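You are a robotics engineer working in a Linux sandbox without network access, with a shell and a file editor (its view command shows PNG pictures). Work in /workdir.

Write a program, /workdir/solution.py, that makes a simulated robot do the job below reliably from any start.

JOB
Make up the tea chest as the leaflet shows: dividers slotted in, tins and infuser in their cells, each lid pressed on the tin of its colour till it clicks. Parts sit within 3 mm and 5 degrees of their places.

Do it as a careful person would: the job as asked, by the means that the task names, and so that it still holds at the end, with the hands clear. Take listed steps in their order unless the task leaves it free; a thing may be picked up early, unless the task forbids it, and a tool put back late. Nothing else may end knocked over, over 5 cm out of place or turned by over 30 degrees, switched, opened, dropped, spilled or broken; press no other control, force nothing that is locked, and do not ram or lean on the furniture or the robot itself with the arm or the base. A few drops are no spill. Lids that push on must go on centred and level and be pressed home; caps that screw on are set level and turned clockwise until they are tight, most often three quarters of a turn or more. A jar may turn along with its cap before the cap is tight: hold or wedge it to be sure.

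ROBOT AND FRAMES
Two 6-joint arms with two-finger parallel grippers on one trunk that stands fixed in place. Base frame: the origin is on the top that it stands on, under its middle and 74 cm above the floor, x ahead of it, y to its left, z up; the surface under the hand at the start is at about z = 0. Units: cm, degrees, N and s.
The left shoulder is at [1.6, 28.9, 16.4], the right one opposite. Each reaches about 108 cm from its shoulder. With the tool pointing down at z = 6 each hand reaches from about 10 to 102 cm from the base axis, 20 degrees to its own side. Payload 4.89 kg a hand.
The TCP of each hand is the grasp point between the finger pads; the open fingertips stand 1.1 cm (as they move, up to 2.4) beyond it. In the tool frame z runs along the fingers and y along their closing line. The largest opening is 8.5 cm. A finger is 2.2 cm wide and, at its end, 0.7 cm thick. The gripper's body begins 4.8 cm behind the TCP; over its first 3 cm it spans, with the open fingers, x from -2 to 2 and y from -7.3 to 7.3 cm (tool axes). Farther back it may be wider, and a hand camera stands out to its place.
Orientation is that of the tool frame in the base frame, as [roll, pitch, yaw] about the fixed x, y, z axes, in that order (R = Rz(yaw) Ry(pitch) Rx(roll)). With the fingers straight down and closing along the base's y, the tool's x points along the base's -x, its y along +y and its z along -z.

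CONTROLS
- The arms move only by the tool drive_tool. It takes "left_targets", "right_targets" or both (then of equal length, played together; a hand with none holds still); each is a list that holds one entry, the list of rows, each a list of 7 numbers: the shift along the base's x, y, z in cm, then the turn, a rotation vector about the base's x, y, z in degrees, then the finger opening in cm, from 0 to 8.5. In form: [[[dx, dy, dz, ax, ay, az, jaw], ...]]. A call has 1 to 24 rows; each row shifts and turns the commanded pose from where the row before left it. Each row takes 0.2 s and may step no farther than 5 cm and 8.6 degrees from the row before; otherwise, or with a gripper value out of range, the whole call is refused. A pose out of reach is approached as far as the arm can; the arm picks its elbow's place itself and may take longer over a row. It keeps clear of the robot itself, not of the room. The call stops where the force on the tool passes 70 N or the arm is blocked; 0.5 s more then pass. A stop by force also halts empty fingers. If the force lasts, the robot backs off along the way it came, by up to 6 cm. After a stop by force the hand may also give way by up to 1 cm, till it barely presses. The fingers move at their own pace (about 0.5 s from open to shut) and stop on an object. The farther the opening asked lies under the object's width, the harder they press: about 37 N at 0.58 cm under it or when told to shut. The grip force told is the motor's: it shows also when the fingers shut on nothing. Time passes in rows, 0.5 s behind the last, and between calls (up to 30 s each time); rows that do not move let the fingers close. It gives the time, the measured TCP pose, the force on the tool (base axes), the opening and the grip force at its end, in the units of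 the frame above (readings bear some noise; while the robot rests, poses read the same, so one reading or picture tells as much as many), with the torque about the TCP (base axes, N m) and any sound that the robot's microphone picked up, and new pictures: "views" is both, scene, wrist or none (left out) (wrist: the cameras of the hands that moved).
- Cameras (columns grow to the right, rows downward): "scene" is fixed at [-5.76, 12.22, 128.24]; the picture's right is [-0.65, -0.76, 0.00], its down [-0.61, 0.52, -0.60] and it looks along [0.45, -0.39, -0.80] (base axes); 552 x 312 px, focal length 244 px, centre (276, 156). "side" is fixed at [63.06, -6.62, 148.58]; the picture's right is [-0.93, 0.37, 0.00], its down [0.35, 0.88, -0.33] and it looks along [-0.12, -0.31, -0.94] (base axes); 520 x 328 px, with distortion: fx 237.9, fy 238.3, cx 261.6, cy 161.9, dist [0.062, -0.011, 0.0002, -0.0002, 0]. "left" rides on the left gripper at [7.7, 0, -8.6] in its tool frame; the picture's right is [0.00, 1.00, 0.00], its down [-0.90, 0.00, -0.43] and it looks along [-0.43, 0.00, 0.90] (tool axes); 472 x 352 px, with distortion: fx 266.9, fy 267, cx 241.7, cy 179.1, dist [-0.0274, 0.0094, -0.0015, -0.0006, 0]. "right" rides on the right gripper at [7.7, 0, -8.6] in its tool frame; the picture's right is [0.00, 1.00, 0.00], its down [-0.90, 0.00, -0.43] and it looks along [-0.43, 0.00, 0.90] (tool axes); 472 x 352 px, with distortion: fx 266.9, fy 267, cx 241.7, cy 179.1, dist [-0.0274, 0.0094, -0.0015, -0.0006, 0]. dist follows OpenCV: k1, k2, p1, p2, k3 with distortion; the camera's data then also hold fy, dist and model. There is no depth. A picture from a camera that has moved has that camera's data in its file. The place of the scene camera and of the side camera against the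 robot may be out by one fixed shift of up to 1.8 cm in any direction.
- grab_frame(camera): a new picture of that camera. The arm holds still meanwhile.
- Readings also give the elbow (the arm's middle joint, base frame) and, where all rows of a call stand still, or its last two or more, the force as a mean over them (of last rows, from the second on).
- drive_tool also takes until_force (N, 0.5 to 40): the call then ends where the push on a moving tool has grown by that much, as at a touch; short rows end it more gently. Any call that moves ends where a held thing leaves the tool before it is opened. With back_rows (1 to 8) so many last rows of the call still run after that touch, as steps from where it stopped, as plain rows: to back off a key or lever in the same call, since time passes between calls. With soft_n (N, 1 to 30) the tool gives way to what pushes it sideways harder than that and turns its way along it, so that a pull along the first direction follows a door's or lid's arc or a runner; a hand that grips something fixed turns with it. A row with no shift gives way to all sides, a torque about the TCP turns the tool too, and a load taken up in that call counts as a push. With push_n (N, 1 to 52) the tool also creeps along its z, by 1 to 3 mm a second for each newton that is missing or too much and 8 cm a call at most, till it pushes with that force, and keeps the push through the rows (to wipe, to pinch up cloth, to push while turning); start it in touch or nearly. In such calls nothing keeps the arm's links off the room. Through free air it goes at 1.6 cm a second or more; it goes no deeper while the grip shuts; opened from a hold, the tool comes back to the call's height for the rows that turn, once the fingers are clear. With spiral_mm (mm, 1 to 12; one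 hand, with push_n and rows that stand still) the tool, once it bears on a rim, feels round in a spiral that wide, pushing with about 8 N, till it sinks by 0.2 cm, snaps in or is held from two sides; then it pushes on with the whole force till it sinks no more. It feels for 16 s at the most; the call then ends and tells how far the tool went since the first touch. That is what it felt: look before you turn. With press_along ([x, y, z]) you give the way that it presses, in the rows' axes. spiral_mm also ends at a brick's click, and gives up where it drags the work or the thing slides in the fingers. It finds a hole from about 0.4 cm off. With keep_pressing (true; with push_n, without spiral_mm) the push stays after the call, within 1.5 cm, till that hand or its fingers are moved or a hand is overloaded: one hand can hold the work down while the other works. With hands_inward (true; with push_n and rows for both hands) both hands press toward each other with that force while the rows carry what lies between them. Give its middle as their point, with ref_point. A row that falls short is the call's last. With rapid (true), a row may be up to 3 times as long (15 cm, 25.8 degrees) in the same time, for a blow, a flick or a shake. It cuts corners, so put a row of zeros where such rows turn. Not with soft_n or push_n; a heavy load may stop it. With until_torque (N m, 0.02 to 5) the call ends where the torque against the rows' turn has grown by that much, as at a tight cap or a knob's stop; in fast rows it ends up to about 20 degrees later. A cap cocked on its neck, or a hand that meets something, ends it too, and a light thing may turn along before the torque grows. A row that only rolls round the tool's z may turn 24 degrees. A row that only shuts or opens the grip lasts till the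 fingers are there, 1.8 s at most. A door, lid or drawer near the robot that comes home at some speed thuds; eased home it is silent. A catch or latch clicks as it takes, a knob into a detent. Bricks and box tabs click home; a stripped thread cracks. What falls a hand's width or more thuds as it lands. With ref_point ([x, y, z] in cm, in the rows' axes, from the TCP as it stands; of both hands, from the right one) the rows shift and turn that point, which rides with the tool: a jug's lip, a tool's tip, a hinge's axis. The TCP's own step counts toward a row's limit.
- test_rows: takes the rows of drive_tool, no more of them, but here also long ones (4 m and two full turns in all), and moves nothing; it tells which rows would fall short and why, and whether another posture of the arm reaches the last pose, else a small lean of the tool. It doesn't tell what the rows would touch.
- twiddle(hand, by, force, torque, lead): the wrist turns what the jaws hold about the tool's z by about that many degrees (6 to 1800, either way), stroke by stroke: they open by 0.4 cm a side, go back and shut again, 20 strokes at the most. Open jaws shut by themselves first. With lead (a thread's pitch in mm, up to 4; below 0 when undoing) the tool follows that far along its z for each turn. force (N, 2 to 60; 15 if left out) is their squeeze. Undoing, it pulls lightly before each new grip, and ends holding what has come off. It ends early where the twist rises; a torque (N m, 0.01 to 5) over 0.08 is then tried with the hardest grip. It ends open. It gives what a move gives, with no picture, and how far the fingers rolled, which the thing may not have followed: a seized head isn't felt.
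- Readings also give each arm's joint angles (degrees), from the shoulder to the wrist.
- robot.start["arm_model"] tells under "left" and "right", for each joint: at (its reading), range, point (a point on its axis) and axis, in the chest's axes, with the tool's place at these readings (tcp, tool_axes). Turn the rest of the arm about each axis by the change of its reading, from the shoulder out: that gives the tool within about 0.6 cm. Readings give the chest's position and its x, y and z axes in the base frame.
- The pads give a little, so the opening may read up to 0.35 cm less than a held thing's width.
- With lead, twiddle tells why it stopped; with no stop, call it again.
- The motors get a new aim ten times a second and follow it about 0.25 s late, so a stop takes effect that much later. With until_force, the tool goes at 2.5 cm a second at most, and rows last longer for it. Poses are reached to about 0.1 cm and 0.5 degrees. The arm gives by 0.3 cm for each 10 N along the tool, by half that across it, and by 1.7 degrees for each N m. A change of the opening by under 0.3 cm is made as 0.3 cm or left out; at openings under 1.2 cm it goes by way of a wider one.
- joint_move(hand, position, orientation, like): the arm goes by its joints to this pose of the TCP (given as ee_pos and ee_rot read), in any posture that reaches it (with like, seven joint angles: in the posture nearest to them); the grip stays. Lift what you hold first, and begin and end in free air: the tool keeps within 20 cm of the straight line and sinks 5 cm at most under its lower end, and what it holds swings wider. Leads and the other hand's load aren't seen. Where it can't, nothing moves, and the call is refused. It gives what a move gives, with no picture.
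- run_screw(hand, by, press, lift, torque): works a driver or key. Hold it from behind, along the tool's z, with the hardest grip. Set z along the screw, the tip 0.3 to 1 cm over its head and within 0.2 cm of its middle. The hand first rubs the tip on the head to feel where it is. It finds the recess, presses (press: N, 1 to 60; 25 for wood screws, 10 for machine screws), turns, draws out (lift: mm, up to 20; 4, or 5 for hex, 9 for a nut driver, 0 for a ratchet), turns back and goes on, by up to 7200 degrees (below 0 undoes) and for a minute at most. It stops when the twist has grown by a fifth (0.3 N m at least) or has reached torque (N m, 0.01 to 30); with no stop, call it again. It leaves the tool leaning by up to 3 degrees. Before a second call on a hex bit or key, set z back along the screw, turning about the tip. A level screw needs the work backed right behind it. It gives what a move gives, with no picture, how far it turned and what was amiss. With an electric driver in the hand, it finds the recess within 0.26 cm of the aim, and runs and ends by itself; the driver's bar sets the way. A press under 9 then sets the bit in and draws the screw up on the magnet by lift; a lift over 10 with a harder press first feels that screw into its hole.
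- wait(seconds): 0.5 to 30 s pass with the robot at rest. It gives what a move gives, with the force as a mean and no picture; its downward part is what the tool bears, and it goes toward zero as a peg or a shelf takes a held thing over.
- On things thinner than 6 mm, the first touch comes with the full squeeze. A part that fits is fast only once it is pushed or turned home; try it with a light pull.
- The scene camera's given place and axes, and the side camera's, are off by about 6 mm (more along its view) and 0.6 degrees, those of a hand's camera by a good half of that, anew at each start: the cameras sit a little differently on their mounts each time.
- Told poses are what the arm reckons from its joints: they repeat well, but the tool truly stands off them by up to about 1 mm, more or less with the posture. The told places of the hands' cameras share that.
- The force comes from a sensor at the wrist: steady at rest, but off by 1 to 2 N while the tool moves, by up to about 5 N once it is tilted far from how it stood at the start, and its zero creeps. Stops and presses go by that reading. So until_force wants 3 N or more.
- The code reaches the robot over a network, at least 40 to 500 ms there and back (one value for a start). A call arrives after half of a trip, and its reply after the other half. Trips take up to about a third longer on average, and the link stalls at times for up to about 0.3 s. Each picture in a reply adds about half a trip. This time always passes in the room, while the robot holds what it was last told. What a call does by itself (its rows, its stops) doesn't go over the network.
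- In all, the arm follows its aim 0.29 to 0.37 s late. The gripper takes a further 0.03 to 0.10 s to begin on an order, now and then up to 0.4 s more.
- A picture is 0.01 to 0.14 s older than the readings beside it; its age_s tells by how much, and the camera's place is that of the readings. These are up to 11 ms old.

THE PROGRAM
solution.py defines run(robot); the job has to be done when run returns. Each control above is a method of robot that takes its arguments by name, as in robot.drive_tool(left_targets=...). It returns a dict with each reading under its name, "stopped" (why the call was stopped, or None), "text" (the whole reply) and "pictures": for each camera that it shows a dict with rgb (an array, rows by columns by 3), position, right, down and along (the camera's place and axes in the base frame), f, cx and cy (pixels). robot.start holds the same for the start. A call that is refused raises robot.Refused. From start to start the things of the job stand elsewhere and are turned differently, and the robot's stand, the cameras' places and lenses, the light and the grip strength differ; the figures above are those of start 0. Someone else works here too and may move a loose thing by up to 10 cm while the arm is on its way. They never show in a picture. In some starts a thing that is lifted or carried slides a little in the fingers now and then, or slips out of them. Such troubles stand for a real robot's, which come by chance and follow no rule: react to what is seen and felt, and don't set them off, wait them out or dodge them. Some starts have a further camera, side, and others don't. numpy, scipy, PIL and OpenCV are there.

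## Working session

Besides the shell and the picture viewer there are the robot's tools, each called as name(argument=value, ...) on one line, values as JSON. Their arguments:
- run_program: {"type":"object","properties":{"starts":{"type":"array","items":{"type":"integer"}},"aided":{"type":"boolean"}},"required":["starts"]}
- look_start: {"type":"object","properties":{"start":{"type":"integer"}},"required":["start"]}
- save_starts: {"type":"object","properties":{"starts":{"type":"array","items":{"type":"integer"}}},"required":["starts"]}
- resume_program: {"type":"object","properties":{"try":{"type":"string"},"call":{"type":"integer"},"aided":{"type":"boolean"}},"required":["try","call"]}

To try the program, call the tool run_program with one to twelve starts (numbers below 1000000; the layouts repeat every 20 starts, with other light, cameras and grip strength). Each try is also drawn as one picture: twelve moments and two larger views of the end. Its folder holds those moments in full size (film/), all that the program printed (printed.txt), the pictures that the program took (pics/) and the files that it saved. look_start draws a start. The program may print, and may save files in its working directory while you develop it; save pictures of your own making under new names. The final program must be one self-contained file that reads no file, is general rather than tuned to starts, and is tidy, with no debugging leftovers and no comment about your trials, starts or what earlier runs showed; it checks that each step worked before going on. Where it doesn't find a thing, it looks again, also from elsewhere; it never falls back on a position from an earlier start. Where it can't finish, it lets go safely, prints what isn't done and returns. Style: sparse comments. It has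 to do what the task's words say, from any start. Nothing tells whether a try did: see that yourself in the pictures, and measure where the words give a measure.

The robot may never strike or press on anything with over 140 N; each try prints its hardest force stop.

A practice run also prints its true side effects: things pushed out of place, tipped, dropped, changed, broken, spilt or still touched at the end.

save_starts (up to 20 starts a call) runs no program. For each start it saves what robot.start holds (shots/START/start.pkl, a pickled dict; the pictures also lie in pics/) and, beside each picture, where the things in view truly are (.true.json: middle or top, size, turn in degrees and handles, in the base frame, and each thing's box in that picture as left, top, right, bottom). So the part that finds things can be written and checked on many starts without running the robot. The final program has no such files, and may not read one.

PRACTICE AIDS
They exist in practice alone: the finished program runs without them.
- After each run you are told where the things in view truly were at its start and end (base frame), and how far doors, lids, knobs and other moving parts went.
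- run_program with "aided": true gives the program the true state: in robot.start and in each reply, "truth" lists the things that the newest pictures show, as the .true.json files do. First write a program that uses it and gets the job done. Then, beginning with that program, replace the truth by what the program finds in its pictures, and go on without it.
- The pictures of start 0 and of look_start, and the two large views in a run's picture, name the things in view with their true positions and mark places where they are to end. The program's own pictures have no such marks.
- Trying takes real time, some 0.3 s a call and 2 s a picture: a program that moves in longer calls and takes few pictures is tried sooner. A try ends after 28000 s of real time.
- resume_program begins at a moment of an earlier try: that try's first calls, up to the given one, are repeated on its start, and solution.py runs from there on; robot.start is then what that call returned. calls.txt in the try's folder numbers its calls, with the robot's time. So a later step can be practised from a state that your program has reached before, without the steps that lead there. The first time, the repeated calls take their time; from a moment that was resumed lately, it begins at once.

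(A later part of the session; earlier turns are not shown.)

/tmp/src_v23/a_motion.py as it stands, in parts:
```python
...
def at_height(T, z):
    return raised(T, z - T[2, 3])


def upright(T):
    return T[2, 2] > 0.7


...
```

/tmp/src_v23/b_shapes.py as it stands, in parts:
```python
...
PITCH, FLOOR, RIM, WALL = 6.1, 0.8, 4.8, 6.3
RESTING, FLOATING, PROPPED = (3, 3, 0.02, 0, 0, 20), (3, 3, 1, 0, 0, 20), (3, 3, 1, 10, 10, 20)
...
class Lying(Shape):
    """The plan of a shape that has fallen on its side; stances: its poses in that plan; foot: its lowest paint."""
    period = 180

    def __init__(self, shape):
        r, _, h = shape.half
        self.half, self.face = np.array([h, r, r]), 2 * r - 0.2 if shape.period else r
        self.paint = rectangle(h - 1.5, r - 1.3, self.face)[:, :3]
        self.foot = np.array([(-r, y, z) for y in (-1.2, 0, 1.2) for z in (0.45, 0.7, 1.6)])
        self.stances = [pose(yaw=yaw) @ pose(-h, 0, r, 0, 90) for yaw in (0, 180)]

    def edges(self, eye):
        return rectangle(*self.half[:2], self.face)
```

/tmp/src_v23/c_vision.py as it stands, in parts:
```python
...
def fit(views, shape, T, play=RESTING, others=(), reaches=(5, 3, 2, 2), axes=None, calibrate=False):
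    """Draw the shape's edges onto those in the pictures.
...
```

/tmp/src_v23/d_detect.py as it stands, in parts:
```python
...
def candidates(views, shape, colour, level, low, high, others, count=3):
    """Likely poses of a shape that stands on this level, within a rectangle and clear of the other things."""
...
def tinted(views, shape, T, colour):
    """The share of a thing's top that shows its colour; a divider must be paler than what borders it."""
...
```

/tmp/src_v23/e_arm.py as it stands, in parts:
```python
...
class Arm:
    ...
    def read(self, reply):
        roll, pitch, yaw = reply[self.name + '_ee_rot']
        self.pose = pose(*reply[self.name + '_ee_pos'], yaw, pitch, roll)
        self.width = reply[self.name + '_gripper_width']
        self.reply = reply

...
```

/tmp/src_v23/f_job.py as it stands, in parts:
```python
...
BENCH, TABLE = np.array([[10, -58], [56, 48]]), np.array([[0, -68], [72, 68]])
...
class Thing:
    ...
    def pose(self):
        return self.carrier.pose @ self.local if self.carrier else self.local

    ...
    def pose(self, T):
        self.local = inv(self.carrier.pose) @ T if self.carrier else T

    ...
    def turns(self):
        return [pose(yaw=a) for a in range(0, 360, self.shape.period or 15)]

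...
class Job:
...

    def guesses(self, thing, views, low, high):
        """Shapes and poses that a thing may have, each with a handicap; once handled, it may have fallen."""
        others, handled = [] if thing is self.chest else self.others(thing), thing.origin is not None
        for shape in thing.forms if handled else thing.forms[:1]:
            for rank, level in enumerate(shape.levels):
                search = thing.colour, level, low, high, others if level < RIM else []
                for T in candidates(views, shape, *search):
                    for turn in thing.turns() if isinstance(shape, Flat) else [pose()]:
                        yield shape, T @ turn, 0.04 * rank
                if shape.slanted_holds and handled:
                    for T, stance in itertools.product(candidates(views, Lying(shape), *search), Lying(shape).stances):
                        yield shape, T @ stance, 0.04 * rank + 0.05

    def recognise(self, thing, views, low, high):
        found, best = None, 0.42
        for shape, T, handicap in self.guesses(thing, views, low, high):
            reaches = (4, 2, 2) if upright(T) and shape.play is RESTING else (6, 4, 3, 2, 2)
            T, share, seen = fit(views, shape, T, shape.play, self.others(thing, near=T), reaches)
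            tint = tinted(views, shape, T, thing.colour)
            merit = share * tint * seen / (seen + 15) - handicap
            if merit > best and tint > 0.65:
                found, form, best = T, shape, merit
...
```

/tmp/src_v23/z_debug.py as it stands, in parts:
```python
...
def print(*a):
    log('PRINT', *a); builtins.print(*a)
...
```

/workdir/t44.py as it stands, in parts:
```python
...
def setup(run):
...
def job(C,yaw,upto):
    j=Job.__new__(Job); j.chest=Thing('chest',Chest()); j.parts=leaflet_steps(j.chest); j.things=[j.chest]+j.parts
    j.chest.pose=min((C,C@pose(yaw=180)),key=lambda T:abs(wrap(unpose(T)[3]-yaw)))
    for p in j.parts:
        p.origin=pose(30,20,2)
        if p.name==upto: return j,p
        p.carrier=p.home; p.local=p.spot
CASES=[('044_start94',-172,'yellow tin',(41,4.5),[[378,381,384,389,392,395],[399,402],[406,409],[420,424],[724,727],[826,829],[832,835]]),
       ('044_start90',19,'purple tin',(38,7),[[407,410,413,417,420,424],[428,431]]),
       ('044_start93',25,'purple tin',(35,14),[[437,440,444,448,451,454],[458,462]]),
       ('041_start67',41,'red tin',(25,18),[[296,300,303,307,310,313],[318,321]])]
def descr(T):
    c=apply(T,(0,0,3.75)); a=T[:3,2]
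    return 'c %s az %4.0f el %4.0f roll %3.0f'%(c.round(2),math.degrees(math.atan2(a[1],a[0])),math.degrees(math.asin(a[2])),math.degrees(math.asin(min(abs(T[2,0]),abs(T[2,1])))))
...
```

```bash
cd /workdir && sed -n 830,1223p solution.py
```

```text
        found, best = None, 0.42
        for shape, T, handicap in self.guesses(thing, views, low, high):
            reaches = (4, 2, 2) if upright(T) and shape.play is RESTING else (6, 4, 3, 2, 2)
            T, share, seen = fit(views, shape, T, shape.play, self.others(thing, near=T), reaches)
            tint = tinted(views, shape, T, thing.colour)
            merit = share * tint * seen / (seen + 15) - handicap
            if merit > best and tint > 0.65:
                found, form, best = T, shape, merit
        if found is not None:
            if thing is self.chest:
                last = pose() if thing.local is None else thing.pose
                found = at_height(found, last[2, 3])
                found = min((found @ turn for turn in thing.turns()), key=lambda T: norm(gap(last, T)[3:]))
            thing.pose, thing.shape = found, form
        return found is not None

    def overview(self, spots=LOOKOUTS):
        views = []
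        for arm in self.arms:
            if not self.load(arm):
                arm.jaw = 8.5
                for x, y in spots:
                    point = (x, y * arm.side - 4, 0)
                    views += self.look_from(arm, [viewpoint(point, 44, 0, lean) for lean in (25, 10)])
        return views

    def find(self, thing):
        """Look for a thing where it last was, then all over the bench, then farther out."""
        if thing.local is not None:
            thing.pass_to(None)
            point = thing.pose[:3, 3] * [1, 1, 0]
            arm, views = self.free_arm(point), []
            for shift in ((0, 7, 0), (5, -7, 0)):
                poses = [viewpoint(point + shift + (dx, 0, 0), 38, 0, 25) for dx in (0, 6, 12)]
                views += self.look_from(arm, poses)
            if views and self.recognise(thing, views, point[:2] - 14, point[:2] + 14):
                return
        for spots, area in ((LOOKOUTS + (5, 0), BENCH), (OUTSKIRTS, TABLE)):
            if self.recognise(thing, self.overview(spots), *area):
                return
        raise Lost(f'the {thing.name} is not to be seen')

    def find_loose_parts(self, views):
        for part in sorted(self.parts, key=lambda part: -part.shape.half.prod()):
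            if not part.carrier and not self.recognise(part, views, *BENCH):
                self.find(part)

    def calibrate(self, arm, views):
        """Find how the arm's camera sits on the hand, from pictures of the chest taken all round."""
        chest, close = self.chest, []
        centre = apply(chest.pose, (0, 0, 4))
        for yaw, lean in ((-125, 0), (-65, 25), (0, -10), (65, 25), (125, 0)):
            close += self.look_from(arm, [viewpoint(centre, d, arm.heading(centre) + yaw, lean) for d in (26, 31)])
        views = [view for view in views if view.arm is arm] + close
        for reaches in ((12, 8, 5, 3, 2, 2), (2, 2)):
            chest.pose = fit(views, chest.shape, chest.pose, reaches=reaches, calibrate=True)[0]
            for view in views:
                view.mask_fingers()
        agree = [fit([view], chest.shape, chest.pose, (0.02, 0.02, 0, 0, 0, 0), reaches=(2,))[1] for view in close]
        if len(close) < 3 or min(agree) < 0.5:
            arm.mount = MOUNT.copy()
            raise Trouble('the pictures of the chest do not agree')
        return views

    def face_plate(self, views):
        """Turn the chest's frame so that its plate lies towards -y."""
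        chest = self.chest
        for side in (-1, 1, None):
            minus, plus = (r or 1 for r in plate_sides(views, chest.shape, chest.pose, self.others(chest)))
            if max(minus, plus) > 1.25 * min(minus, plus) and max(minus, plus) > 1.25:
                chest.pose = chest.pose @ pose(yaw=0 if minus > plus else 180)
                return
            if side:
                wall = apply(chest.pose, (0, side * chest.shape.half[1], 2.4))
                yaw = unpose(chest.pose)[3] - 90 * side
                for arm in self.arms:
                    poses = [viewpoint(wall, 32, yaw + turn, 0) for turn in (0, 30, -30)]
                    views = views + self.look_from(arm, [T for T in poses if self.strain(arm, T) < 4])
        raise Trouble("the chest's plate is not to be seen")

    def survey(self):
        views = self.overview()
        if not any(self.recognise(self.chest, [v for v in views if v.arm is arm], *BENCH) for arm in self.arms):
            self.find(self.chest)
        all_round = sum((self.calibrate(arm, views) for arm in self.arms), [])
        self.find_loose_parts(views)
        self.front = max(apply(T, [(*s.half[:2] * q, 0) for q in QUADRANTS])[:, 0].max() for s, T in self.others())
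        self.face_plate(all_round)
        for part in self.parts:
            part.origin = part.pose

    def measure(self, thing, view):
        """Correct a thing's pose from a close picture; tells whether it was there."""
        around = [apply(pose(yaw=a), (0.25, 0, 0)) for a in range(0, 360, 60)]
        others = self.others(thing, near=thing.pose)
        T, share, seen = likeliest(view, thing.shape, thing.pose, RESTING, others, None, around)
        if share < 0.5 or seen < 15 or (thing.colour and tinted([view], thing.shape, T, thing.colour) < 0.5):
            return False
        thing.pose = T
        return True

    def seeming_shift(self, part, view, T):
        """How far a part shows off the pose T, across and along the line of sight, and how well it fits there."""
        x, _, z = (apply(T, (0, 0, part.shape.face)) - view.camera[:3, 3]) @ view.tool[:3, :3]
        axes, play = view.tool @ pose(pitch=math.degrees(math.atan2(x, z))), (0.5, 0.03 if part.held else 0.5, 0.5)
        if isinstance(part.shape, Divider):
            axes, play = T, (0.5, 0.03, 0) if part.held else (0, 0.5, 0)
        found, share, _ = likeliest(view, part.shape, T, play + (0, 0, 0), self.others(part, near=T), axes)
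        return np.r_[gap(T, found)[:3] @ axes[:3, :3], share]

    def slid(self, part, view):
        across, _, along, share = self.seeming_shift(part, view, part.pose) - part.looks
        return abs(across) > 0.06 or abs(along) > 0.28 or share < -0.25

    # Handling

    def grasp(self, part):
        """An arm and a tool pose, relative to the part, that suit both where it is and where it goes."""
        holds, goal = (part.shape.holds, part.place) if upright(part.pose) else (part.shape.slanted_holds, part.origin)
        if isinstance(part.shape, Flat):
            goal = part.pose
        here, there, plans = self.others(part, near=part.pose), self.others(part, near=goal), []
        for arm in self.arms:
            far = 0.3 * max(0, norm(part.pose[:2, 3] - arm.base) - 40)
            for x, z, lean in holds:
                hold = pose(x, 0, z, 0, lean) @ DOWN @ pose(z=-tip_reach(part.width))
                put = min(self.strain(arm, goal @ turn @ hold, part.width + 0.4, there) for turn in part.turns())
                for turn in part.turns():
                    T = part.pose @ turn @ hold
                    if T[2, 2] < -0.5 and abs(T[2, 1]) < 0.2:
                        take = self.strain(arm, T, part.width + 1.4, here)
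                        plans.append((take + put + far + abs(lean) / 10, arm, turn @ hold))
        for _, arm, hold in sorted(plans, key=lambda plan: plan[0])[:60]:
            T = part.pose @ hold
            self.make_room(arm)
            inward = moved(T, np.r_[0.6 * unit(arm.base - T[:2, 3]), 0])
            if arm.reaches(*self.way(arm, raised(inward, 5.5)), inward, T):
                return arm, hold
        raise Trouble('it is out of reach')

    def pick(self, part):
        for _ in range(4):
            arm, hold = self.grasp(part)
            arm.jaw = part.width + 2.5
            self.travel(arm, raised(part.pose @ hold, 5.5))
            before = part.pose
            if not self.measure(part, arm.snap()):
                self.find(part)
            elif norm(gap(before, part.pose)[:3]) < 0.6:
                break
        else:
            raise Trouble('it is not where it seems to be')
        arm.jaw = part.width + 1.4
        arm.move(raised(part.pose @ hold, 5))
        if arm.feel(part.pose @ hold, 6, 0.5):
            raise Trouble('the fingers met something')
        arm.grip(part.width - (part.shape.squeeze if upright(part.pose) else Shape.squeeze))
        if not arm.holds(part.width):
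            raise Trouble('the grip is amiss')
        if upright(part.pose):
            part.origin = part.pose
        part.pass_to(arm)
        # The pads centre the part and lay it flat against themselves.
        turn = pose(yaw=unpose(hold @ DOWN)[3])
        x, _, z, _, pitch, _ = unpose(DOWN @ part.local @ turn)
        part.local = DOWN @ pose(x, 0, z, 0, pitch) @ inv(turn)
        view = arm.snap()
        part.pose = fit([view], part.shape, part.pose, (0, 0.08, 0, 0, 0, 0), (), NARROW, view.tool)[0]
        part.looks = self.seeming_shift(part, view, part.pose)
        if arm.feel(raised(arm.aim, 1.6), 14, 0.4) or not arm.holds(part.width):
            raise Trouble('it did not come up with the hand')

    def release(self, part, onto):
        arm = part.carrier
        part.pass_to(onto)
        if isinstance(part.shape, Lid):
            # Jaws that open on a seated lid can jolt it into latching before it is pressed home.
            arm.move(raised(arm.aim, 0.15))
        arm.grip(part.width + 0.4)
        arm.move(raised(arm.aim, 6))

    def set_down(self, part):
        """Put a held part back where it last stood."""
        arm, spot = part.carrier, part.origin @ self.way_in(part, part.origin)[0]
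        T = spot @ inv(part.local)
        self.travel(arm, raised(T, 4.5))
        arm.feel(raised(T, -0.6), 5)
        self.release(part, None)
        part.pose = spot

    def way_in(self, part, place):
        """The turn in which the held part is to go to this place, and the tool's pose for a look before that."""
        arm, shape = part.carrier, part.shape
        self.make_room(arm)
        there = self.others(part, near=place)
        plans = [(place @ turn @ inv(part.local), turn) for turn in part.turns()]
        for T, turn in sorted(plans, key=lambda plan: self.strain(arm, plan[0], part.width + 0.4, there)):
            aside = moved(T, np.r_[-shape.aside * unit(T[:2, 0]), shape.hover])
            if arm.reaches(*self.way(arm, aside), raised(T, shape.hover), T):
                return turn, aside
        raise Trouble('its place is out of reach')

    def meeting(self, part, taker):
        """Tool poses for the hand that holds a flat divider by its edges and for the hand that is to take it."""
        giver, divider, plans = part.carrier, part.forms[0], []
        x, z, lean = divider.holds[0]
        holds = [turn @ pose(x, 0, z, 0, lean) @ DOWN @ pose(z=-tip_reach(0.5)) for turn in part.turns()]
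        giving = inv(part.local @ Flat.standing)
        taking = max(holds, key=lambda hold: abs(apply(hold, (0, 0, -6))[0] - giving[0, 3]))
        for yaw, x in itertools.product(range(0, 360, 20), (36, 42)):
            T = pose(x, 0, LEAFLET + 2, yaw, 0, -35)
            plans.append((T @ giving, T @ taking))
        plans.sort(key=lambda plan: self.strain(giver, plan[0]) + self.strain(taker, plan[1]))
        for give, take in plans:
            if give[1, 2] * giver.side < -0.45 and giver.reaches(give) and taker.reaches(take @ pose(z=-7), take):
                return give, take
        raise Trouble('the hands cannot meet')

    def hand_over(self, part):
        giver, taker = sorted(self.arms, key=lambda arm: arm is not part.carrier)
        giver.move(at_height(giver.aim, LEAFLET + 4))
        give, take = self.meeting(part, taker)
        giver.move(give)
        taker.jaw = 3
        taker.move(take @ pose(z=-7))
        if not taker.feel(take, 8, 0.5):
            taker.grip(0)
        if not taker.holds(0.5):
            taker.grip(3)
            taker.move(taker.aim @ pose(z=-7))
            raise Trouble('the other hand did not get hold of it')
        part.pass_to(taker)
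        part.shape, part.local = part.forms[0], part.local @ Flat.standing
        giver.grip(5.5)
        giver.move(giver.aim @ pose(z=-7))
        self.level(part)

    def level(self, divider):
        """A held divider's tilt doesn't show from above: press it flat on the chest's wall, then find its end."""
        arm, turn = divider.carrier, self.hover(divider, 3)[0]
        walls = [divider.place @ turn @ pose(0, side * WALL, RIM - FLOOR) for side in (-1, 1)]
        wall = max(walls, key=lambda T: norm((T - self.chest.pose)[:2, 3]) + 0.05 * norm(T[:2, 3] - arm.base))
        T = wall @ inv(divider.local)
        self.travel(arm, raised(T, 2.5))
        if not arm.feel(raised(T, -2), 20) or not arm.holds(divider.width):
            raise Trouble("it does not bear on the chest's wall")
        x, y, _, yaw, _, _ = unpose(divider.pose)
        divider.pose = pose(x, y, wall[2, 3], yaw)
        arm.move(raised(arm.aim, 1))
        view = arm.snap()
        along = np.outer(np.linspace(-0.6, 0.6, 9), divider.pose[:3, 0])
        divider.pose = likeliest(view, divider.shape, divider.pose, (0.7, 0.05, 0, 0, 0, 0), (), divider.pose, along)[0]
        divider.looks = self.seeming_shift(divider, view, divider.pose)

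    def hover(self, part, higher=0):
        """Carry the part over its place and measure that; returns the turn in which it is to go in, and the picture."""
        for _ in range(3):
            turn, aside = self.way_in(part, part.place)
            self.travel(part.carrier, raised(aside, higher))
            view = part.carrier.snap()
            if self.measure(part.home, view):
                return turn, view
            self.find(self.chest)
        raise Trouble(f'the {part.home.name} is not where it seems to be')

    def insert(self, part, T):
        """Lower the held part till the tool is at T; tells whether it got there."""
        arm, shape = part.carrier, part.shape

        def to_go():
            return arm.pose[2, 3] - T[2, 3]

        arm.move(raised(T, shape.hover))
        if arm.feel(raised(T, shape.depth + 1.2), 5, 0.5):
            return False
        ends = apply(part.local, [(s * shape.half[0], 0, 0) for s in (-1, 1)])
        for nudge in part.nudges():
            arm.settle(raised(T @ part.local @ nudge @ inv(part.local), shape.depth + 0.35), ends, shape.tolerance)
            if not arm.feel(raised(arm.aim, -0.9), 4, 0.12) or to_go() < shape.depth - 0.4:
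                break
        else:
            return False
        arm.feel(raised(arm.aim, -to_go() - 0.5), shape.push, shape.pace)
        return to_go() < 0.22 + 0.1 * shape.depth and arm.holds(part.width)

    def press(self, arm, lid):
        """Press a seated lid in its middle with the fingertips; tells whether it clicked."""
        arm.grip(1.2)
        lowest = apply(arm.aim, (np.clip(-8 * arm.aim[2, 0], -1, 1), 0, tip_reach(arm.jaw)))
        T = moved(arm.aim, apply(lid.pose, (0, 0, 2 * lid.shape.half[2])) - lowest)
        arm.move(raised(T, 1))
        for force in (26, 38):
            arm.feel(raised(arm.aim, T[2, 3] - arm.aim[2, 3] - 1.7), force, 0.12)
            if arm.clicked:
                break
        arm.move(raised(arm.aim, 6))
        return arm.clicked

    def put(self, part):
        arm = part.carrier
        turn, view = self.hover(part)
        if self.slid(part, view):
            raise Trouble('it slid in the fingers')
        arm.clicked = False
        if not self.insert(part, part.place @ turn @ inv(part.local)):
            part.misses += 1
            raise Trouble('it did not go in')
        self.release(part, part.home)
        part.pose = part.place @ turn
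        arm.jaw = min(8.5, part.width + 3)
        x, y, _, share = self.seeming_shift(part, arm.snap(), part.pose)
        if math.hypot(x, y) > part.shape.slack or share < 0.5:
            raise Trouble('it does not show in its place')
        if isinstance(part.shape, Lid) and not self.press(arm, part):
            raise Trouble('it did not click')
        part.done = True

    def clear_hands(self, part):
        """Raise the hands; an empty one opens first. A part that has slipped out is taken to lie below."""
        for arm in self.arms:
            if part.carrier is arm:
                arm.grip(arm.jaw)
                if not arm.holds(part.width):
                    over_place = norm((part.pose - part.place)[:2, 3]) < 1
                    part.pass_to(part.home if over_place else None)
                    part.pose = at_height(part.pose, (part.place if over_place else part.origin)[2, 3])
            if arm.aim[2, 3] < 16:
                if part.carrier is not arm:
                    arm.grip(max(arm.jaw, arm.width + 0.6))
                arm.move(raised(arm.aim, 6))

    def recover(self, part):
        self.clear_hands(part)
        if part.misses % 4 == 3:
            self.find(self.chest)
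        if part.held and isinstance(part.shape, Divider):
            self.level(part)
        elif part.held:
            self.set_down(part)
        else:
            self.find_loose_parts(self.overview())
            if not part.carrier:
                self.find(part)

    def install(self, part, again):
        if again:
            self.recover(part)
        if not part.held:
            self.pick(part)
        if isinstance(part.shape, Flat):
            self.hand_over(part)
        if not upright(part.pose):
            raise Trouble('it has fallen over and must be stood up first')
        self.put(part)

    def assemble(self):
        for arm in self.arms:
            arm.move(at_height(arm.aim, max(35, arm.aim[2, 3])), at_height(arm.parked, 33))
        persist('survey', lambda again: self.survey(), 4)
        for part in self.parts:
            persist(part.name, lambda again: self.install(part, again), TRIES)

    def leave(self):
        """Put down what is still held and take the hands away."""
        for part in self.parts:
            if not part.done:
                self.clear_hands(part)
            if part.held:
                self.set_down(part)
        for arm in self.arms:
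            self.park(arm)


def persist(name, step, tries, searches=3):
    for attempt in range(tries):
        try:
            return step(attempt > 0)
        except Trouble as why:
            print(f'{name}: {why}')
            searches -= isinstance(why, Lost)
            if not searches:
                break
    raise Trouble(f'{name}: given up')


def run(robot):
    job = Job(robot)
    for stage in (job.assemble, job.leave):
        try:
            stage()
        except (Trouble, robot.Refused) as why:
            print(why)
    undone = [part.name for part in job.parts if not part.done]
    print('Not in place: ' + ', '.join(undone) if undone else 'The tea chest is made up.')
```

```bash
cd /workdir && cat rb.py; echo -----; cat rb2.py; echo -----; cat src/z_debug.py; echo ----; cat build.sh; echo ----; cat t41.py | head -40; cat runs/044_start94/printed.txt; ls runs/044_start94
```

```text
"""rb.py RUN VIEW 'python statements' : solution.py that restores the beliefs at that view and then runs the statements."""
import sys,pickle,glob,numpy as np
run,idx,body=sys.argv[1],int(sys.argv[2]),sys.argv[3]
o=pickle.load(open(f'runs/{run}/views.pkl','rb'))
mounts={x['arm']:x['mount'].tolist() for x in o}
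world=[(n,T.tolist(),c) for n,T,c in o[idx]['world']]
first=next(x['world'] for x in o if all(w[1] is not None for w in x['world']))
stands=[T.tolist() for n,T,c in first]
st=int(run.split('start')[1])%20
am=pickle.load(open(f'shots/{st}/start.pkl','rb'))['arm_model']
am={k:{'point':[list(map(float,am[k]['point'][0]))]} for k in ('left','right')}
src=''.join(open(f).read() for f in sorted(glob.glob('src/[a-z]_*.py')))
src+=f'''
def _run(robot):
    robot.start = dict(robot.start, arm_model={am})
    job = Job(robot)
    left, right = job.arms
    for a in job.arms:
        a.mount = np.array({mounts}[a.name]); a.jaw = a.width
    named = {{t.name: t for t in job.things + job.arms}}
    for t, (n, T, c), S in zip(job.things, {world}, {stands}):
        t.carrier = named.get(c); t.pose = np.array(T); t.done = c is not None and not t.held; t.origin = t.stand = np.array(S)
    job.front = 48
'''+''.join('    '+l+'\n' for l in body.split('\n'))
open('solution.py','w').write(src)
-----
"""rb2.py START 'python statements' : solution.py for a resumed try, with a fresh Job."""
import sys,pickle,glob
st,body=int(sys.argv[1])%20,sys.argv[2]
am=pickle.load(open(f'shots/{st}/start.pkl','rb'))['arm_model']
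am={k:{'point':[list(map(float,am[k]['point'][0]))]} for k in ('left','right')}
src=''.join(open(f).read() for f in sorted(glob.glob('src/[a-z]_*.py')))
src+=f'''
def _run(robot):
    robot.start = dict(robot.start, arm_model={am})
    job = Job(robot)
    left, right = job.arms
'''+''.join('    '+l+'\n' for l in body.split('\n'))
open('solution.py','w').write(src)
-----


# ---- development only ----
import pickle, traceback, builtins, time
import warnings; warnings.simplefilter('ignore')
np.set_printoptions(suppress=True, precision=3, linewidth=200)
LOG = open('log.txt', 'w')
VIEWS, TRUTH = [], {}
def log(*a):
    LOG.write(' '.join(map(str, a)) + '\n'); LOG.flush()
def print(*a):
    log('PRINT', *a); builtins.print(*a)
def tpose(t): return pose(t['centre'][0], t['centre'][1], t['foot_top_z'][0], t['yaw'])
CALLS = [0]
class Proxy:
    def __init__(s, r): s.r = r; s.start = r.start; s.Refused = r.Refused
    def __getattr__(s, k):
        f = getattr(s.r, k)
        def g(**kw):
            CALLS[0] += 1
            d = f(**kw)
            n = 'left' if 'left_targets' in kw else 'right'
            if k == 'test_rows': log('  #%d test' % CALLS[0], n, d['text'][:100].replace('\n', ' '))
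            elif k == 'drive_tool':
                rows = np.array(kw[n + '_targets'][0]); r, p, y = d[n + '_ee_rot']
                extra = [l for l in d['text'].split('\n') if any(w in l.lower() for w in ('sound', 'click', 'heard', 'thud', 'spiral', 'push', 'press'))]
                log('  #%d t%.0f' % (CALLS[0], d['clock']), n[0], len(rows), rows[:, :3].sum(0).round(2), {a: b for a, b in kw.items() if 'targets' not in a} or '', '->',
                    unpose(pose(*d[n + '_ee_pos'], y, p, r) @ DOWN).round(2), 'w', d[n + '_gripper_width'], 'g', d[n + '_grasp_force'], 'F', d[n + '_wrist_force'], 'M', d[n + '_moment'], (d['stopped'] or '').replace('the force on the tool changed by as much as was asked; the commanded pose now lies where the tool got', 'FELT')[:200], 'HEARD %s' % d['heard'] if 'heard' in d else '')
            for t in d.get('truth') or []:
                key = t['name']
                if key == 'short divider':
                    key = next((q for q in TRUTH if q.startswith(key) and norm(np.array(TRUTH[q]['centre']) - t['centre']) < 2), key + str(len(TRUTH)))
                if t['tilt'] > 3 and TRUTH.get(key) != t: log('    TILTED', t)
                TRUTH[key] = t
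            return d
        return g
_snap = Arm.snap
def snap(s):
    v = _snap(s); v.n = len(VIEWS)
    pic = dict(s.reply['pictures'][s.name]); v.pic = pic
    VIEWS.append(dict(arm=s.name, tool=v.tool, jaw=v.jaw, pic=pic, truth=s.reply.get('truth'), mount=s.mount.copy(), fits=[], call=CALLS[0],
                      world=[(t.name, None if t.local is None else t.pose.copy(), getattr(t.carrier, 'name', None)) for t in JOB[0].things]))
    held = JOB[0].load(s)
    tr = [t for t in (s.reply.get('truth') or []) if held and norm(np.array(t['centre']) - apply(held.pose, (0, 0, held.shape.half[2]))) < 1.5]
    log('  view', v.n, *[('truth-belief', (np.array(t['centre']) - apply(held.pose, (0, 0, held.shape.half[2]))).round(2), 'tilt', t['tilt'], t['foot_top_z']) for t in tr])
    return v
Arm.snap = snap
_fit = fit
def fit(views, shape, T, *a, **k):
    out = _fit(views, shape, T, *a, **k)
    g = gap(T, out[0])
    if k.get('axes') is not None: g = np.r_[k['axes'][:3, :3].T @ g[:3], k['axes'][:3, :3].T @ g[3:]]
    log('    fit', type(shape).__name__, [v.n for v in views], 'held' if k.get('axes') is not None else '', unpose(out[0]).round(2), 'd', g.round(2), 'share %.2f seen %.0f' % out[1:])
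    for v in views: VIEWS[v.n]['fits'].append((type(shape).__name__, float(shape.half[0]), T, out[0], out[1], out[2]))
    return out
def _wrap(cls, name):
    f = getattr(cls, name)
    def g(s, *a, **k):
        log(name.upper(), *[getattr(x, 'name', '') for x in a])
        return f(s, *a, **k)
    setattr(cls, name, g)
for _n in ('pick', 'put', 'calibrate', 'find', 'press', 'check', 'recognise', 'face_plate', 'level', 'recover', 'set_down', 'leave', 'hand_over'):
    if hasattr(Job, _n): _wrap(Job, _n)
_settle = Arm.settle
def settle(s, T, points, *a, **k):
    c = CALLS[0]; r = _settle(s, T, points, *a, **k)
    log('    settled in', CALLS[0] - c, 'miss', (apply(T, points) - apply(s.pose, points)).round(3).tolist(), gap(s.pose, T)[3:].round(2))
    return r
Arm.settle = settle
_shift = Job.seeming_shift
def shift(s, p, v, T):
    r = _shift(s, p, v, T); log('    APPARENT', p.name, 'held' if p.held else 'CHECK', np.round(r, 2)); return r
Job.seeming_shift = shift
JOB = []
_init = Job.__init__
def init(s, r): JOB.append(s); _init(s, r)
Job.__init__ = init
_run = run
def run(robot):
    try:
        _run(Proxy(robot))
    except Exception:
        log(traceback.format_exc()); builtins.print(traceback.format_exc()[-120:])
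    for v in VIEWS:
        v['pic']['rgb'] = np.array(v['pic']['rgb'])
    log('CPU', time.process_time())
    pickle.dump(VIEWS, open('views.pkl', 'wb'))
def lay(job, part, x, y, level, yaw):
    holds = part.shape.holds; part.shape.holds = part.shape.slanted_holds[:1]
    spot, part.spot = part.spot, inv(part.home.pose) @ part.pose
    sq, part.shape.squeeze = part.shape.squeeze, 0.8
    job.pick(part); part.shape.holds = holds; part.spot = spot; part.shape.squeeze = sq
    arm = part.carrier
    for dy in (0, 20, -20, 40, -40, 60, -60):
        L = pose(x, y, level, yaw + dy) @ Lying(part.shape).stances[0]
        T = min((L @ t @ inv(part.local) for t in part.turns()), key=lambda T: T[2, 2] + abs(T[2, 1]))
        if arm.reaches(*job.way(arm, raised(T, 5)), T): break
    job.travel(arm, raised(T, 5)); arm.feel(raised(T, -1), 4); arm.grip(7.5); arm.move(raised(arm.aim, 9))
    part.pass_to(None); part.pose = part.origin
def topple(job, part, x, y, level, yaw, roll):
    if not part.held: job.pick(part)
    arm = part.carrier
    T = pose(x, y, level + 0.5, yaw, 0, roll) @ inv(part.local)
    job.travel(arm, raised(T, 3)); arm.move(T); arm.grip(8); arm.move(arm.aim @ pose(z=-6)); arm.move(raised(arm.aim, 6))
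    part.pass_to(None); part.pose = pose(x, y, 0.8, yaw)
----
#!/bin/bash
cd /workdir
if [ "$1" = final ]; then cat src/[a-y]_*.py > solution.py; else cat src/[a-z]_*.py > solution.py; fi
python -m py_compile solution.py && wc -l solution.py
----
from dev import *
import json,os,re
def cam(j):
    C=np.eye(4); C[:3,:3]=Rotation.from_matrix(np.array([j['right'],j['down'],j['along']]).T).as_matrix(); C[:3,3]=j['position']; return C
def loadside(run,side):
    fs=sorted(glob.glob(f'runs/{run}/pics/*_{side}.json')); arm=FakeArm(side)
    M=inv(DOWN)@cam(json.load(open(fs[0]))); M[:3,3]=MOUNT[:3,3]
    def get(i,jaw):
        f=fs[i]; j=json.load(open(f)); j['rgb']=cv2.imread(f[:-4]+'png')[:,:,::-1].copy()
        v=View(arm,j,cam(j)@inv(M),jaw); v.raw=j['rgb']; v.name=os.path.basename(f); return v
    return arm,get
if __name__=='__main__':
  for run in sys.argv[1:]:
    arm,get=loadside(run,'right')
    V=[get(i,8.45) for i in range(1,9)]
    ch=Chest(); best=None
    for T in candidates(V[:3],ch,None,0,*BENCH,[]):
        r=fit(V[:3],ch,T,FLOATING,(),(6,4,3,2,2))
        if best is None or r[1]>best[1]: best=r
    C=at_height(best[0],0)
    for r in ((12,8,5,3,2,2),(2,2)):
        C,sh,_=fit(V,ch,C,reaches=r,calibrate=True)
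        for v in V: v.mask_fingers()
    d=Divider(18.4,(-3.05,3.05)); x,z,lean=d.holds[0]
    hold=pose(x,0,z,0,lean)@DOWN@pose(z=-tip_reach(0.5))
    out=[]
    for i in range(9,20):
        v=get(i,0.4)
        if norm(v.tool[:2,3]-C[:2,3])<2 and v.tool[2,3]<12:
            vs=[get(i-1,0.4),v]; break
    for v in vs:
        T=v.tool@inv(hold)
        T1,s1,_=fit([v],d,T,(0.3,0.08,0,0,0,0),(),NARROW,T)
        T2,s2,_=fit([v],d,T,(0.3,0.15,0,0,0,1),(),NARROW,T)
        out.append('%s y %.3f (%.2f) | y %.3f yaw %.2f (%.2f)'%(v.name[:3],unpose(inv(T)@T1)[1],s1,*unpose(inv(T)@T2)[[1,3]],s2))
    C2,s,_=likeliest(v,ch,C,RESTING,[(d,T2)])
    misses=open(f'runs/{run}/printed.txt').read().count('long divider: it did not go in')
    print(run,'miss',misses,*out,'chest d',gap(C,C2)[[0,1,5]].round(2),'mount',gap(np.eye(4),inv(MOUNT)@arm.mount).round(2),flush=True)
blue lid: it slid in the fingers
yellow tin: it slid in the fingers
yellow tin: stopped in row 8 (left hand): the held thing left the tool; the commanded pose is now the measured one
yellow tin: it is not where it seems to be
yellow tin: it is not where it seems to be
yellow tin: it is not where it seems to be
yellow tin: it has fallen over and must be stood up first
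yellow tin: the yellow tin is not to be seen
yellow tin: the yellow tin is not to be seen
yellow tin: the yellow tin is not to be seen
yellow tin: given up
Not in place: yellow tin, purple tin, yellow lid, purple lid, infuser
calls.txt
film
film.png
pics
printed.txt
solution.py
```

```bash
cd /workdir && head -5 runs/044_start94/calls.txt | cut -c1-250; grep -n "" runs/044_start94/calls.txt | sed -n 355,440p | cut -c1-200
```

```text
1 4.6 s drive_tool
2 7.6 s drive_tool
3 9.8 s drive_tool
4 9.9 s test_rows
5 12.5 s drive_tool
355:355 752.0 s drive_tool
356:356 764.6 s test_rows
357:357 766.4 s drive_tool
358:358 767.6 s drive_tool
359:359 767.8 s test_rows
360:360 770.4 s drive_tool
361:361 771.6 s drive_tool
362:362 777.8 s drive_tool
363:363 777.9 s test_rows
364:364 783.5 s drive_tool
365:365 786.3 s drive_tool
366:366 789.1 s drive_tool
367:367 790.4 s drive_tool
368:368 796.1 s drive_tool
369:369 799.9 s drive_tool
370:370 800.1 s test_rows
371:371 803.7 s drive_tool
372:372 804.9 s drive_tool
373:373 805.1 s test_rows
374:374 807.7 s drive_tool
375:375 808.9 s drive_tool
376:376 810.3 s test_rows
377:377 815.5 s drive_tool
378:378 818.1 s drive_tool
379:379 819.4 s drive_tool
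380:380 819.6 s test_rows
381:381 825.2 s drive_tool
382:382 826.6 s drive_tool
383:383 827.9 s drive_tool
384:384 828.0 s test_rows
385:385 830.6 s drive_tool
386:386 831.9 s drive_tool
387:387 833.2 s test_rows
388:388 837.0 s drive_tool
389:389 838.2 s drive_tool
390:390 838.4 s test_rows
391:391 841.4 s drive_tool
392:392 842.6 s drive_tool
393:393 842.8 s test_rows
394:394 845.8 s drive_tool
395:395 847.0 s drive_tool
396:396 851.9 s drive_tool
397:397 852.0 s test_rows
398:398 854.4 s drive_tool
399:399 855.6 s drive_tool
400:400 855.8 s test_rows
401:401 858.8 s drive_tool
402:402 860.0 s drive_tool
403:403 860.2 s test_rows
404:404 863.2 s drive_tool
405:405 864.4 s drive_tool
406:406 875.2 s drive_tool
407:407 875.3 s test_rows
408:408 879.7 s drive_tool
409:409 882.3 s drive_tool
410:410 883.5 s drive_tool
411:411 883.8 s test_rows
412:412 889.4 s drive_tool
413:413 890.8 s drive_tool
414:414 892.0 s drive_tool
415:415 892.2 s test_rows
416:416 894.8 s drive_tool
417:417 896.0 s drive_tool
418:418 897.3 s test_rows
419:419 901.3 s drive_tool
420:420 902.5 s drive_tool
421:421 902.7 s test_rows
422:422 905.7 s drive_tool
423:423 906.9 s drive_tool
424:424 907.2 s test_rows
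425:425 910.2 s drive_tool
426:426 911.4 s drive_tool
427:427 916.3 s drive_tool
428:428 916.4 s test_rows
429:429 918.8 s drive_tool
430:430 920.0 s drive_tool
431:431 920.2 s test_rows
432:432 923.2 s drive_tool
433:433 924.4 s drive_tool
434:434 924.6 s test_rows
435:435 927.6 s drive_tool
436:436 928.8 s drive_tool
437:437 939.8 s drive_tool
438:438 939.9 s test_rows
439:439 944.4 s drive_tool
440:440 947.2 s drive_tool
```

```bash
cd /workdir && python - <<'E'
import re
p='src/b_shapes.py'; s=open(p).read()
s=s.replace('''    """The plan of a shape that has fallen on its side; stances: its poses in that plan; foot: its lowest paint."""
''','''    """The plan of a shape that has fallen on its side; foot: its lowest paint.

    stances, leanings: its poses in that plan when it lies level and when a board's edge props it up.
    """
''')
s=s.replace('''        self.stances = [pose(yaw=yaw) @ pose(-h, 0, r, 0, 90) for yaw in (0, 180)]
''','''        self.stances = [pose(yaw=yaw) @ pose(-h, 0, r, 0, 90) for yaw in (0, 180)]
        tilts = [pose(0, 0, r + 0.9, 0, *tilt) @ pose(z=-r) for tilt in ((20, 0), (-20, 0), (0, 20), (0, -20))]
        self.leanings = [tilt @ stance for tilt in tilts for stance in self.stances]
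''')
open(p,'w').write(s)
p='src/f_job.py'; s=open(p).read()
old=s[s.index('    def guesses('):s.index('            tint = tinted(views, shape, T, thing.colour)')]
new='''    def guesses(self, thing, views, low, high):
        """Shapes and poses that a thing may have, each with its play and a handicap; once handled, it may have fallen."""
        others, handled = [] if thing is self.chest else self.others(thing), thing.origin is not None
        for shape in thing.forms if handled else thing.forms[:1]:
            for rank, level in enumerate(shape.levels):
                search, handicap = (thing.colour, level, low, high, others if level < RIM else []), 0.04 * rank
                for T in candidates(views, shape, *search):
                    for turn in thing.turns() if isinstance(shape, Flat) else [pose()]:
                        yield shape, T @ turn, shape.play, handicap
                if shape.slanted_holds and handled:
                    lying = Lying(shape)
                    for T in candidates(views, lying, *search):
                        yield from ((shape, T @ stance, RESTING, handicap + 0.05) for stance in lying.stances)
                        yield from ((shape, T @ stance, PROPPED, 0.14) for stance in lying.leanings if level == 0)

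    def recognise(self, thing, views, low, high):
        found, best = None, 0.42
        for shape, T, play, handicap in self.guesses(thing, views, low, high):
            reaches = (4, 2, 2) if upright(T) and play is RESTING else (6, 4, 3, 2, 2)
            T, share, seen = fit(views, shape, T, play, self.others(thing, near=T), reaches)
'''
s=s.replace(old,new)
s=s.replace("if T[2, 2] < -0.5 and abs(T[2, 1]) < 0.2:","if T[2, 2] < -0.5 and abs(T[2, 1]) < 0.5:")
open(p,'w').write(s)
E
cat dev.py | head -30
cat > t46.py <<'E'
from t44 import *
ims=[]
for run,yaw,name,at,sets in CASES:
    get,C=setup(run)
    for ns in sets:
      for nm in ([name,'infuser'] if len(ns)>2 else [name]):
        j,p=job(C,yaw,nm); V=[get(n) for n in ns]; t=time.process_time()
        area=BENCH if len(ns)>2 else (np.array(at)-14,np.array(at)+14)
        R={}
        for shape,T,play,h in j.guesses(p,V,*area):
            reaches = (4, 2, 2) if upright(T) and play is RESTING else (6, 4, 3, 2, 2)
            k='up' if upright(T) else 'level' if play is RESTING else 'lean'
            T,share,seen=fit(V,shape,T,play,j.others(p,near=T),reaches)
            tint=tinted(V,shape,T,p.colour); m=share*tint*seen/(seen+15)-h
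            if tint>0.65 and m>R.get(k,(-9,))[0]: R[k]=(m,T)
        print(run,nm,ns[0],'%.1fs'%(time.process_time()-t))
        for k,(m,T) in sorted(R.items(),key=lambda r:-r[1][0]): print('    %-5s %.2f'%(k,m),descr(T),flush=True)
E
python t46.py
```

```text
import pickle, glob, sys
for f in sorted(glob.glob('/workdir/src/[a-y]_*.py')): exec(open(f).read())
np.set_printoptions(suppress=True,precision=3,linewidth=170)
class FakeArm:
    def __init__(s,n): s.name=n; s.mount=MOUNT.copy(); s.gain=np.ones(3)
def load(path):
    o=pickle.load(open(path,'rb')); arms={n:FakeArm(n) for n in ('left','right')}
    V=[]
    for d in o:
        v=View(arms[d['arm']],d['pic'],d['tool'],d['jaw']); v.tag=d.get('tag'); v.truth=d.get('truth'); v.raw=d['pic']['rgb']; v.jaw=d['jaw']; V.append(v)
    return arms,V
def tpose(t): return pose(t['centre'][0],t['centre'][1],t['foot_top_z'][0],t['yaw'])
def truth(V,name):
    for v in V:
        for t in v.truth:
            if t['name']==name: return tpose(t)
def draw(v,items,others=(),z=3,crop=None,mask=False,gamma=1):
    im=cv2.resize(v.raw[:,:,::-1],None,fx=z,fy=z,interpolation=cv2.INTER_CUBIC)
    if gamma!=1: im=(255*(im/255.)**gamma).astype(np.uint8)
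    if mask:
        m=cv2.resize((v.room>0).astype(np.uint8),None,fx=z,fy=z,interpolation=cv2.INTER_NEAREST)
        cs,_=cv2.findContours(m,cv2.RETR_LIST,cv2.CHAIN_APPROX_NONE); cv2.drawContours(im,cs,-1,(255,0,255),1)
    allu=[]
    for sh,T in items:
        P,uv,n,w=v.edges(sh,T,others); allu.append(uv)
        for p in (uv+.5)*z-.5: cv2.circle(im,(int(p[0]*16),int(p[1]*16)),16,(255,255,0),-1,cv2.LINE_AA,4)
    if crop:
        c=(v.project(apply(items[0][1],(0,0,items[0][0].half[2]*1.3)))*z).astype(int); h=crop*z
        im=cv2.copyMakeBorder(im,2000,2000,2000,2000,0)[2000+c[1]-h:2000+c[1]+h,2000+c[0]-h:2000+c[0]+h]
    return im
044_start94 yellow tin 378 8.6s
    lean  0.65 c [40.15  3.73  3.77] az -119 el  -20 roll   7
    up    0.37 c [40.7   4.17  3.75] az    0 el   90 roll   0
    level 0.37 c [40.53  4.42  4.65] az   61 el    0 roll   0
044_start94 infuser 378 5.2s
    up    0.72 c [44.28 22.65  5.76] az    0 el   90 roll   0
    level 0.38 c [25.88 24.36  4.65] az   84 el    0 roll   0
    lean  0.34 c [54.38  9.85  3.27] az -169 el  -29 roll   1
044_start94 yellow tin 399 1.9s
    lean  0.67 c [40.2   3.76  3.79] az -119 el  -19 roll   7
    level 0.48 c [40.72  3.84  2.65] az   60 el    0 roll   0
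    up    0.40 c [40.17  3.87  5.75] az    0 el   90 roll   0
044_start94 yellow tin 406 2.0s
    lean  0.53 c [40.48  4.36  3.7 ] az   62 el    6 roll   8
    level 0.45 c [42.18  2.97  4.65] az  -28 el    0 roll   0
    up    0.42 c [40.22  3.06  3.75] az    0 el   90 roll   0
044_start94 yellow tin 420 2.0s
    lean  0.66 c [40.19  3.78  3.66] az -119 el  -18 roll   7
    level 0.51 c [40.24  4.22  2.65] az -119 el    0 roll   0
    up    0.44 c [40.11  3.12  3.75] az    0 el   90 roll   0
044_start94 yellow tin 724 2.0s
    lean  0.66 c [40.2   3.79  3.65] az -120 el  -18 roll   8
    level 0.51 c [40.26  4.22  2.65] az -119 el    0 roll   0
    up    0.38 c [40.36  3.75  3.75] az    0 el   90 roll   0
044_start94 yellow tin 826 2.0s
    lean  0.66 c [40.2   3.78  3.61] az -119 el  -19 roll   8
    up    0.42 c [40.19  2.93  3.75] az    0 el   90 roll   0
    level 0.35 c [39.91  1.7   4.65] az -114 el    0 roll   0
044_start94 yellow tin 832 2.0s
    lean  0.69 c [40.19  3.77  3.7 ] az -120 el  -19 roll   8
    level 0.44 c [40.28  4.26  2.65] az -115 el    0 roll   0
    up    0.37 c [40.52  3.78  3.75] az    0 el   90 roll   0
044_start90 purple tin 407 8.6s
    level 0.59 c [39.25  8.66  2.65] az   -7 el    0 roll   0
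    lean  0.54 c [39.25  8.65  2.69] az   -8 el    0 roll   0Traceback (most recent call last):
  File "/workdir/t46.py", line 17, in <module>
    for k,(m,T) in sorted(R.items(),key=lambda r:-r[1][0]): print('    %-5s %.2f'%(k,m),descr(T),flush=True)
                                                                                        ~~~~~^^^
  File "/workdir/t44.py", line 40, in descr
    return 'c %s az %4.0f el %4.0f roll %3.0f'%(c.round(2),math.degrees(math.atan2(a[1],a[0])),math.degrees(math.asin(a[2])),math.degrees(math.asin(min(abs(T[2,0]),abs(T[2,1])))))
                                                                                                            ~~~~~~~~~^^^^^^
ValueError: math domain error
```

```bash
cd /workdir && python - <<'E'
p='src/f_job.py'; s=open(p).read()
s=s.replace("yield from ((shape, T @ stance, PROPPED, 0.14) for stance in lying.leanings if level == 0)","yield from ((shape, at_height(T, 1) @ stance, PROPPED, 0.14) for stance in lying.leanings)")
open(p,'w').write(s)
p='src/b_shapes.py'; s=open(p).read()
s=s.replace("tilts = [pose(0, 0, r + 0.9, 0, *tilt)","tilts = [pose(0, 0, r, 0, *tilt)")
open(p,'w').write(s)
p='t44.py'; s=open(p).read()
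s=s.replace("math.asin(a[2])","math.asin(np.clip(a[2],-1,1))")
open(p,'w').write(s)
E
python t46.py
```

```text
044_start94 yellow tin 378 11.9s
    lean  0.65 c [40.15  3.74  3.77] az -119 el  -20 roll   7
    up    0.37 c [40.7   4.17  3.75] az    0 el   90 roll   0
    level 0.37 c [40.53  4.42  4.65] az   61 el    0 roll   0
044_start94 infuser 378 6.7s
    up    0.72 c [44.28 22.65  5.76] az    0 el   90 roll   0
    level 0.38 c [25.88 24.36  4.65] az   84 el    0 roll   0
    lean  0.34 c [54.36  9.84  3.31] az -169 el  -29 roll   1
044_start94 yellow tin 399 2.8s
    lean  0.67 c [40.2   3.76  3.8 ] az -119 el  -19 roll   7
    level 0.48 c [40.72  3.84  2.65] az   60 el    0 roll   0
    up    0.40 c [40.17  3.87  5.75] az    0 el   90 roll   0
044_start94 yellow tin 406 2.8s
    lean  0.67 c [40.19  3.79  3.62] az -119 el  -17 roll   8
    level 0.45 c [42.18  2.97  4.65] az  -28 el    0 roll   0
    up    0.42 c [40.22  3.06  3.75] az    0 el   90 roll   0
044_start94 yellow tin 420 2.7s
    lean  0.67 c [40.19  3.78  3.66] az -119 el  -18 roll   7
    level 0.51 c [40.24  4.22  2.65] az -119 el    0 roll   0
    up    0.44 c [40.11  3.12  3.75] az    0 el   90 roll   0
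044_start94 yellow tin 724 2.7s
    lean  0.66 c [40.2   3.79  3.65] az -120 el  -18 roll   8
    level 0.51 c [40.26  4.22  2.65] az -119 el    0 roll   0
    up    0.38 c [40.36  3.75  3.75] az    0 el   90 roll   0
044_start94 yellow tin 826 2.7s
    lean  0.67 c [40.2   3.79  3.6 ] az -119 el  -18 roll   8
    up    0.42 c [40.19  2.93  3.75] az    0 el   90 roll   0
    level 0.35 c [39.91  1.7   4.65] az -114 el    0 roll   0
044_start94 yellow tin 832 2.7s
    lean  0.69 c [40.19  3.78  3.7 ] az -120 el  -19 roll   8
    level 0.44 c [40.28  4.26  2.65] az -115 el    0 roll   0
    up    0.37 c [40.52  3.78  3.75] az    0 el   90 roll   0
044_start90 purple tin 407 9.3s
    level 0.59 c [39.25  8.66  2.65] az   -7 el    0 roll   0
    lean  0.54 c [39.25  8.64  2.69] az   -8 el    0 roll   0
    up    0.29 c [38.68  8.79  3.75] az    0 el   90 roll   0
044_start90 infuser 407 6.6s
    up    0.72 c [38.62 35.63  5.75] az    0 el   90 roll   0
    lean  0.46 c [54.95  7.01  3.88] az -176 el  -30 roll   0
    level 0.44 c [55.95  6.95  4.65] az    4 el    0 roll   0
044_start90 purple tin 428 2.8s
    level 0.61 c [39.13  8.68  2.65] az   -8 el    0 roll   0
    lean  0.56 c [39.28  8.9   2.37] az   -7 el    2 roll  15
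    up    0.39 c [39.06  8.65  3.75] az    0 el   90 roll   0
044_start93 purple tin 437 9.2s
    level 0.60 c [34.77 13.74  4.66] az  -57 el    0 roll   0
    up    0.49 c [34.68 14.11  3.75] az    0 el   90 roll   0
    lean  0.48 c [34.89 13.8   4.33] az  -57 el    4 roll   9
044_start93 infuser 437 6.6s
    up    0.63 c [42.05 26.38  5.75] az    0 el   90 roll   0
    lean  0.39 c [55.65 -8.8   1.95] az  -86 el  -13 roll  19
    level 0.37 c [55.78  6.72  4.65] az  -96 el    0 roll   0
044_start93 purple tin 458 2.5s
    level 0.67 c [34.73 13.78  4.65] az  -57 el    0 roll   0
    lean  0.48 c [34.64 13.7   3.46] az  -57 el   -1 roll   6
    up    0.45 c [34.72 14.    3.75] az    0 el   90 roll   0
041_start67 red tin 296 8.6s
    up    0.69 c [23.2  18.    5.76] az    0 el   90 roll   0
    lean  0.28 c [23.24 18.57  3.73] az  174 el  -18 roll   2
041_start67 infuser 296 6.2s
    up    0.64 c [40.99 30.37  5.75] az    0 el   90 roll   0
    lean  0.45 c [ 54.45 -16.26   3.56] az  168 el  -29 roll   0
    level 0.41 c [ 56.1  -16.3    4.65] az   -0 el    0 roll   0
041_start67 red tin 318 1.3s
    up    0.76 c [23.25 17.95  5.76] az    0 el   90 roll   0
    lean  0.19 c [23.3  17.79  5.04] az   84 el  -16 roll   1
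```

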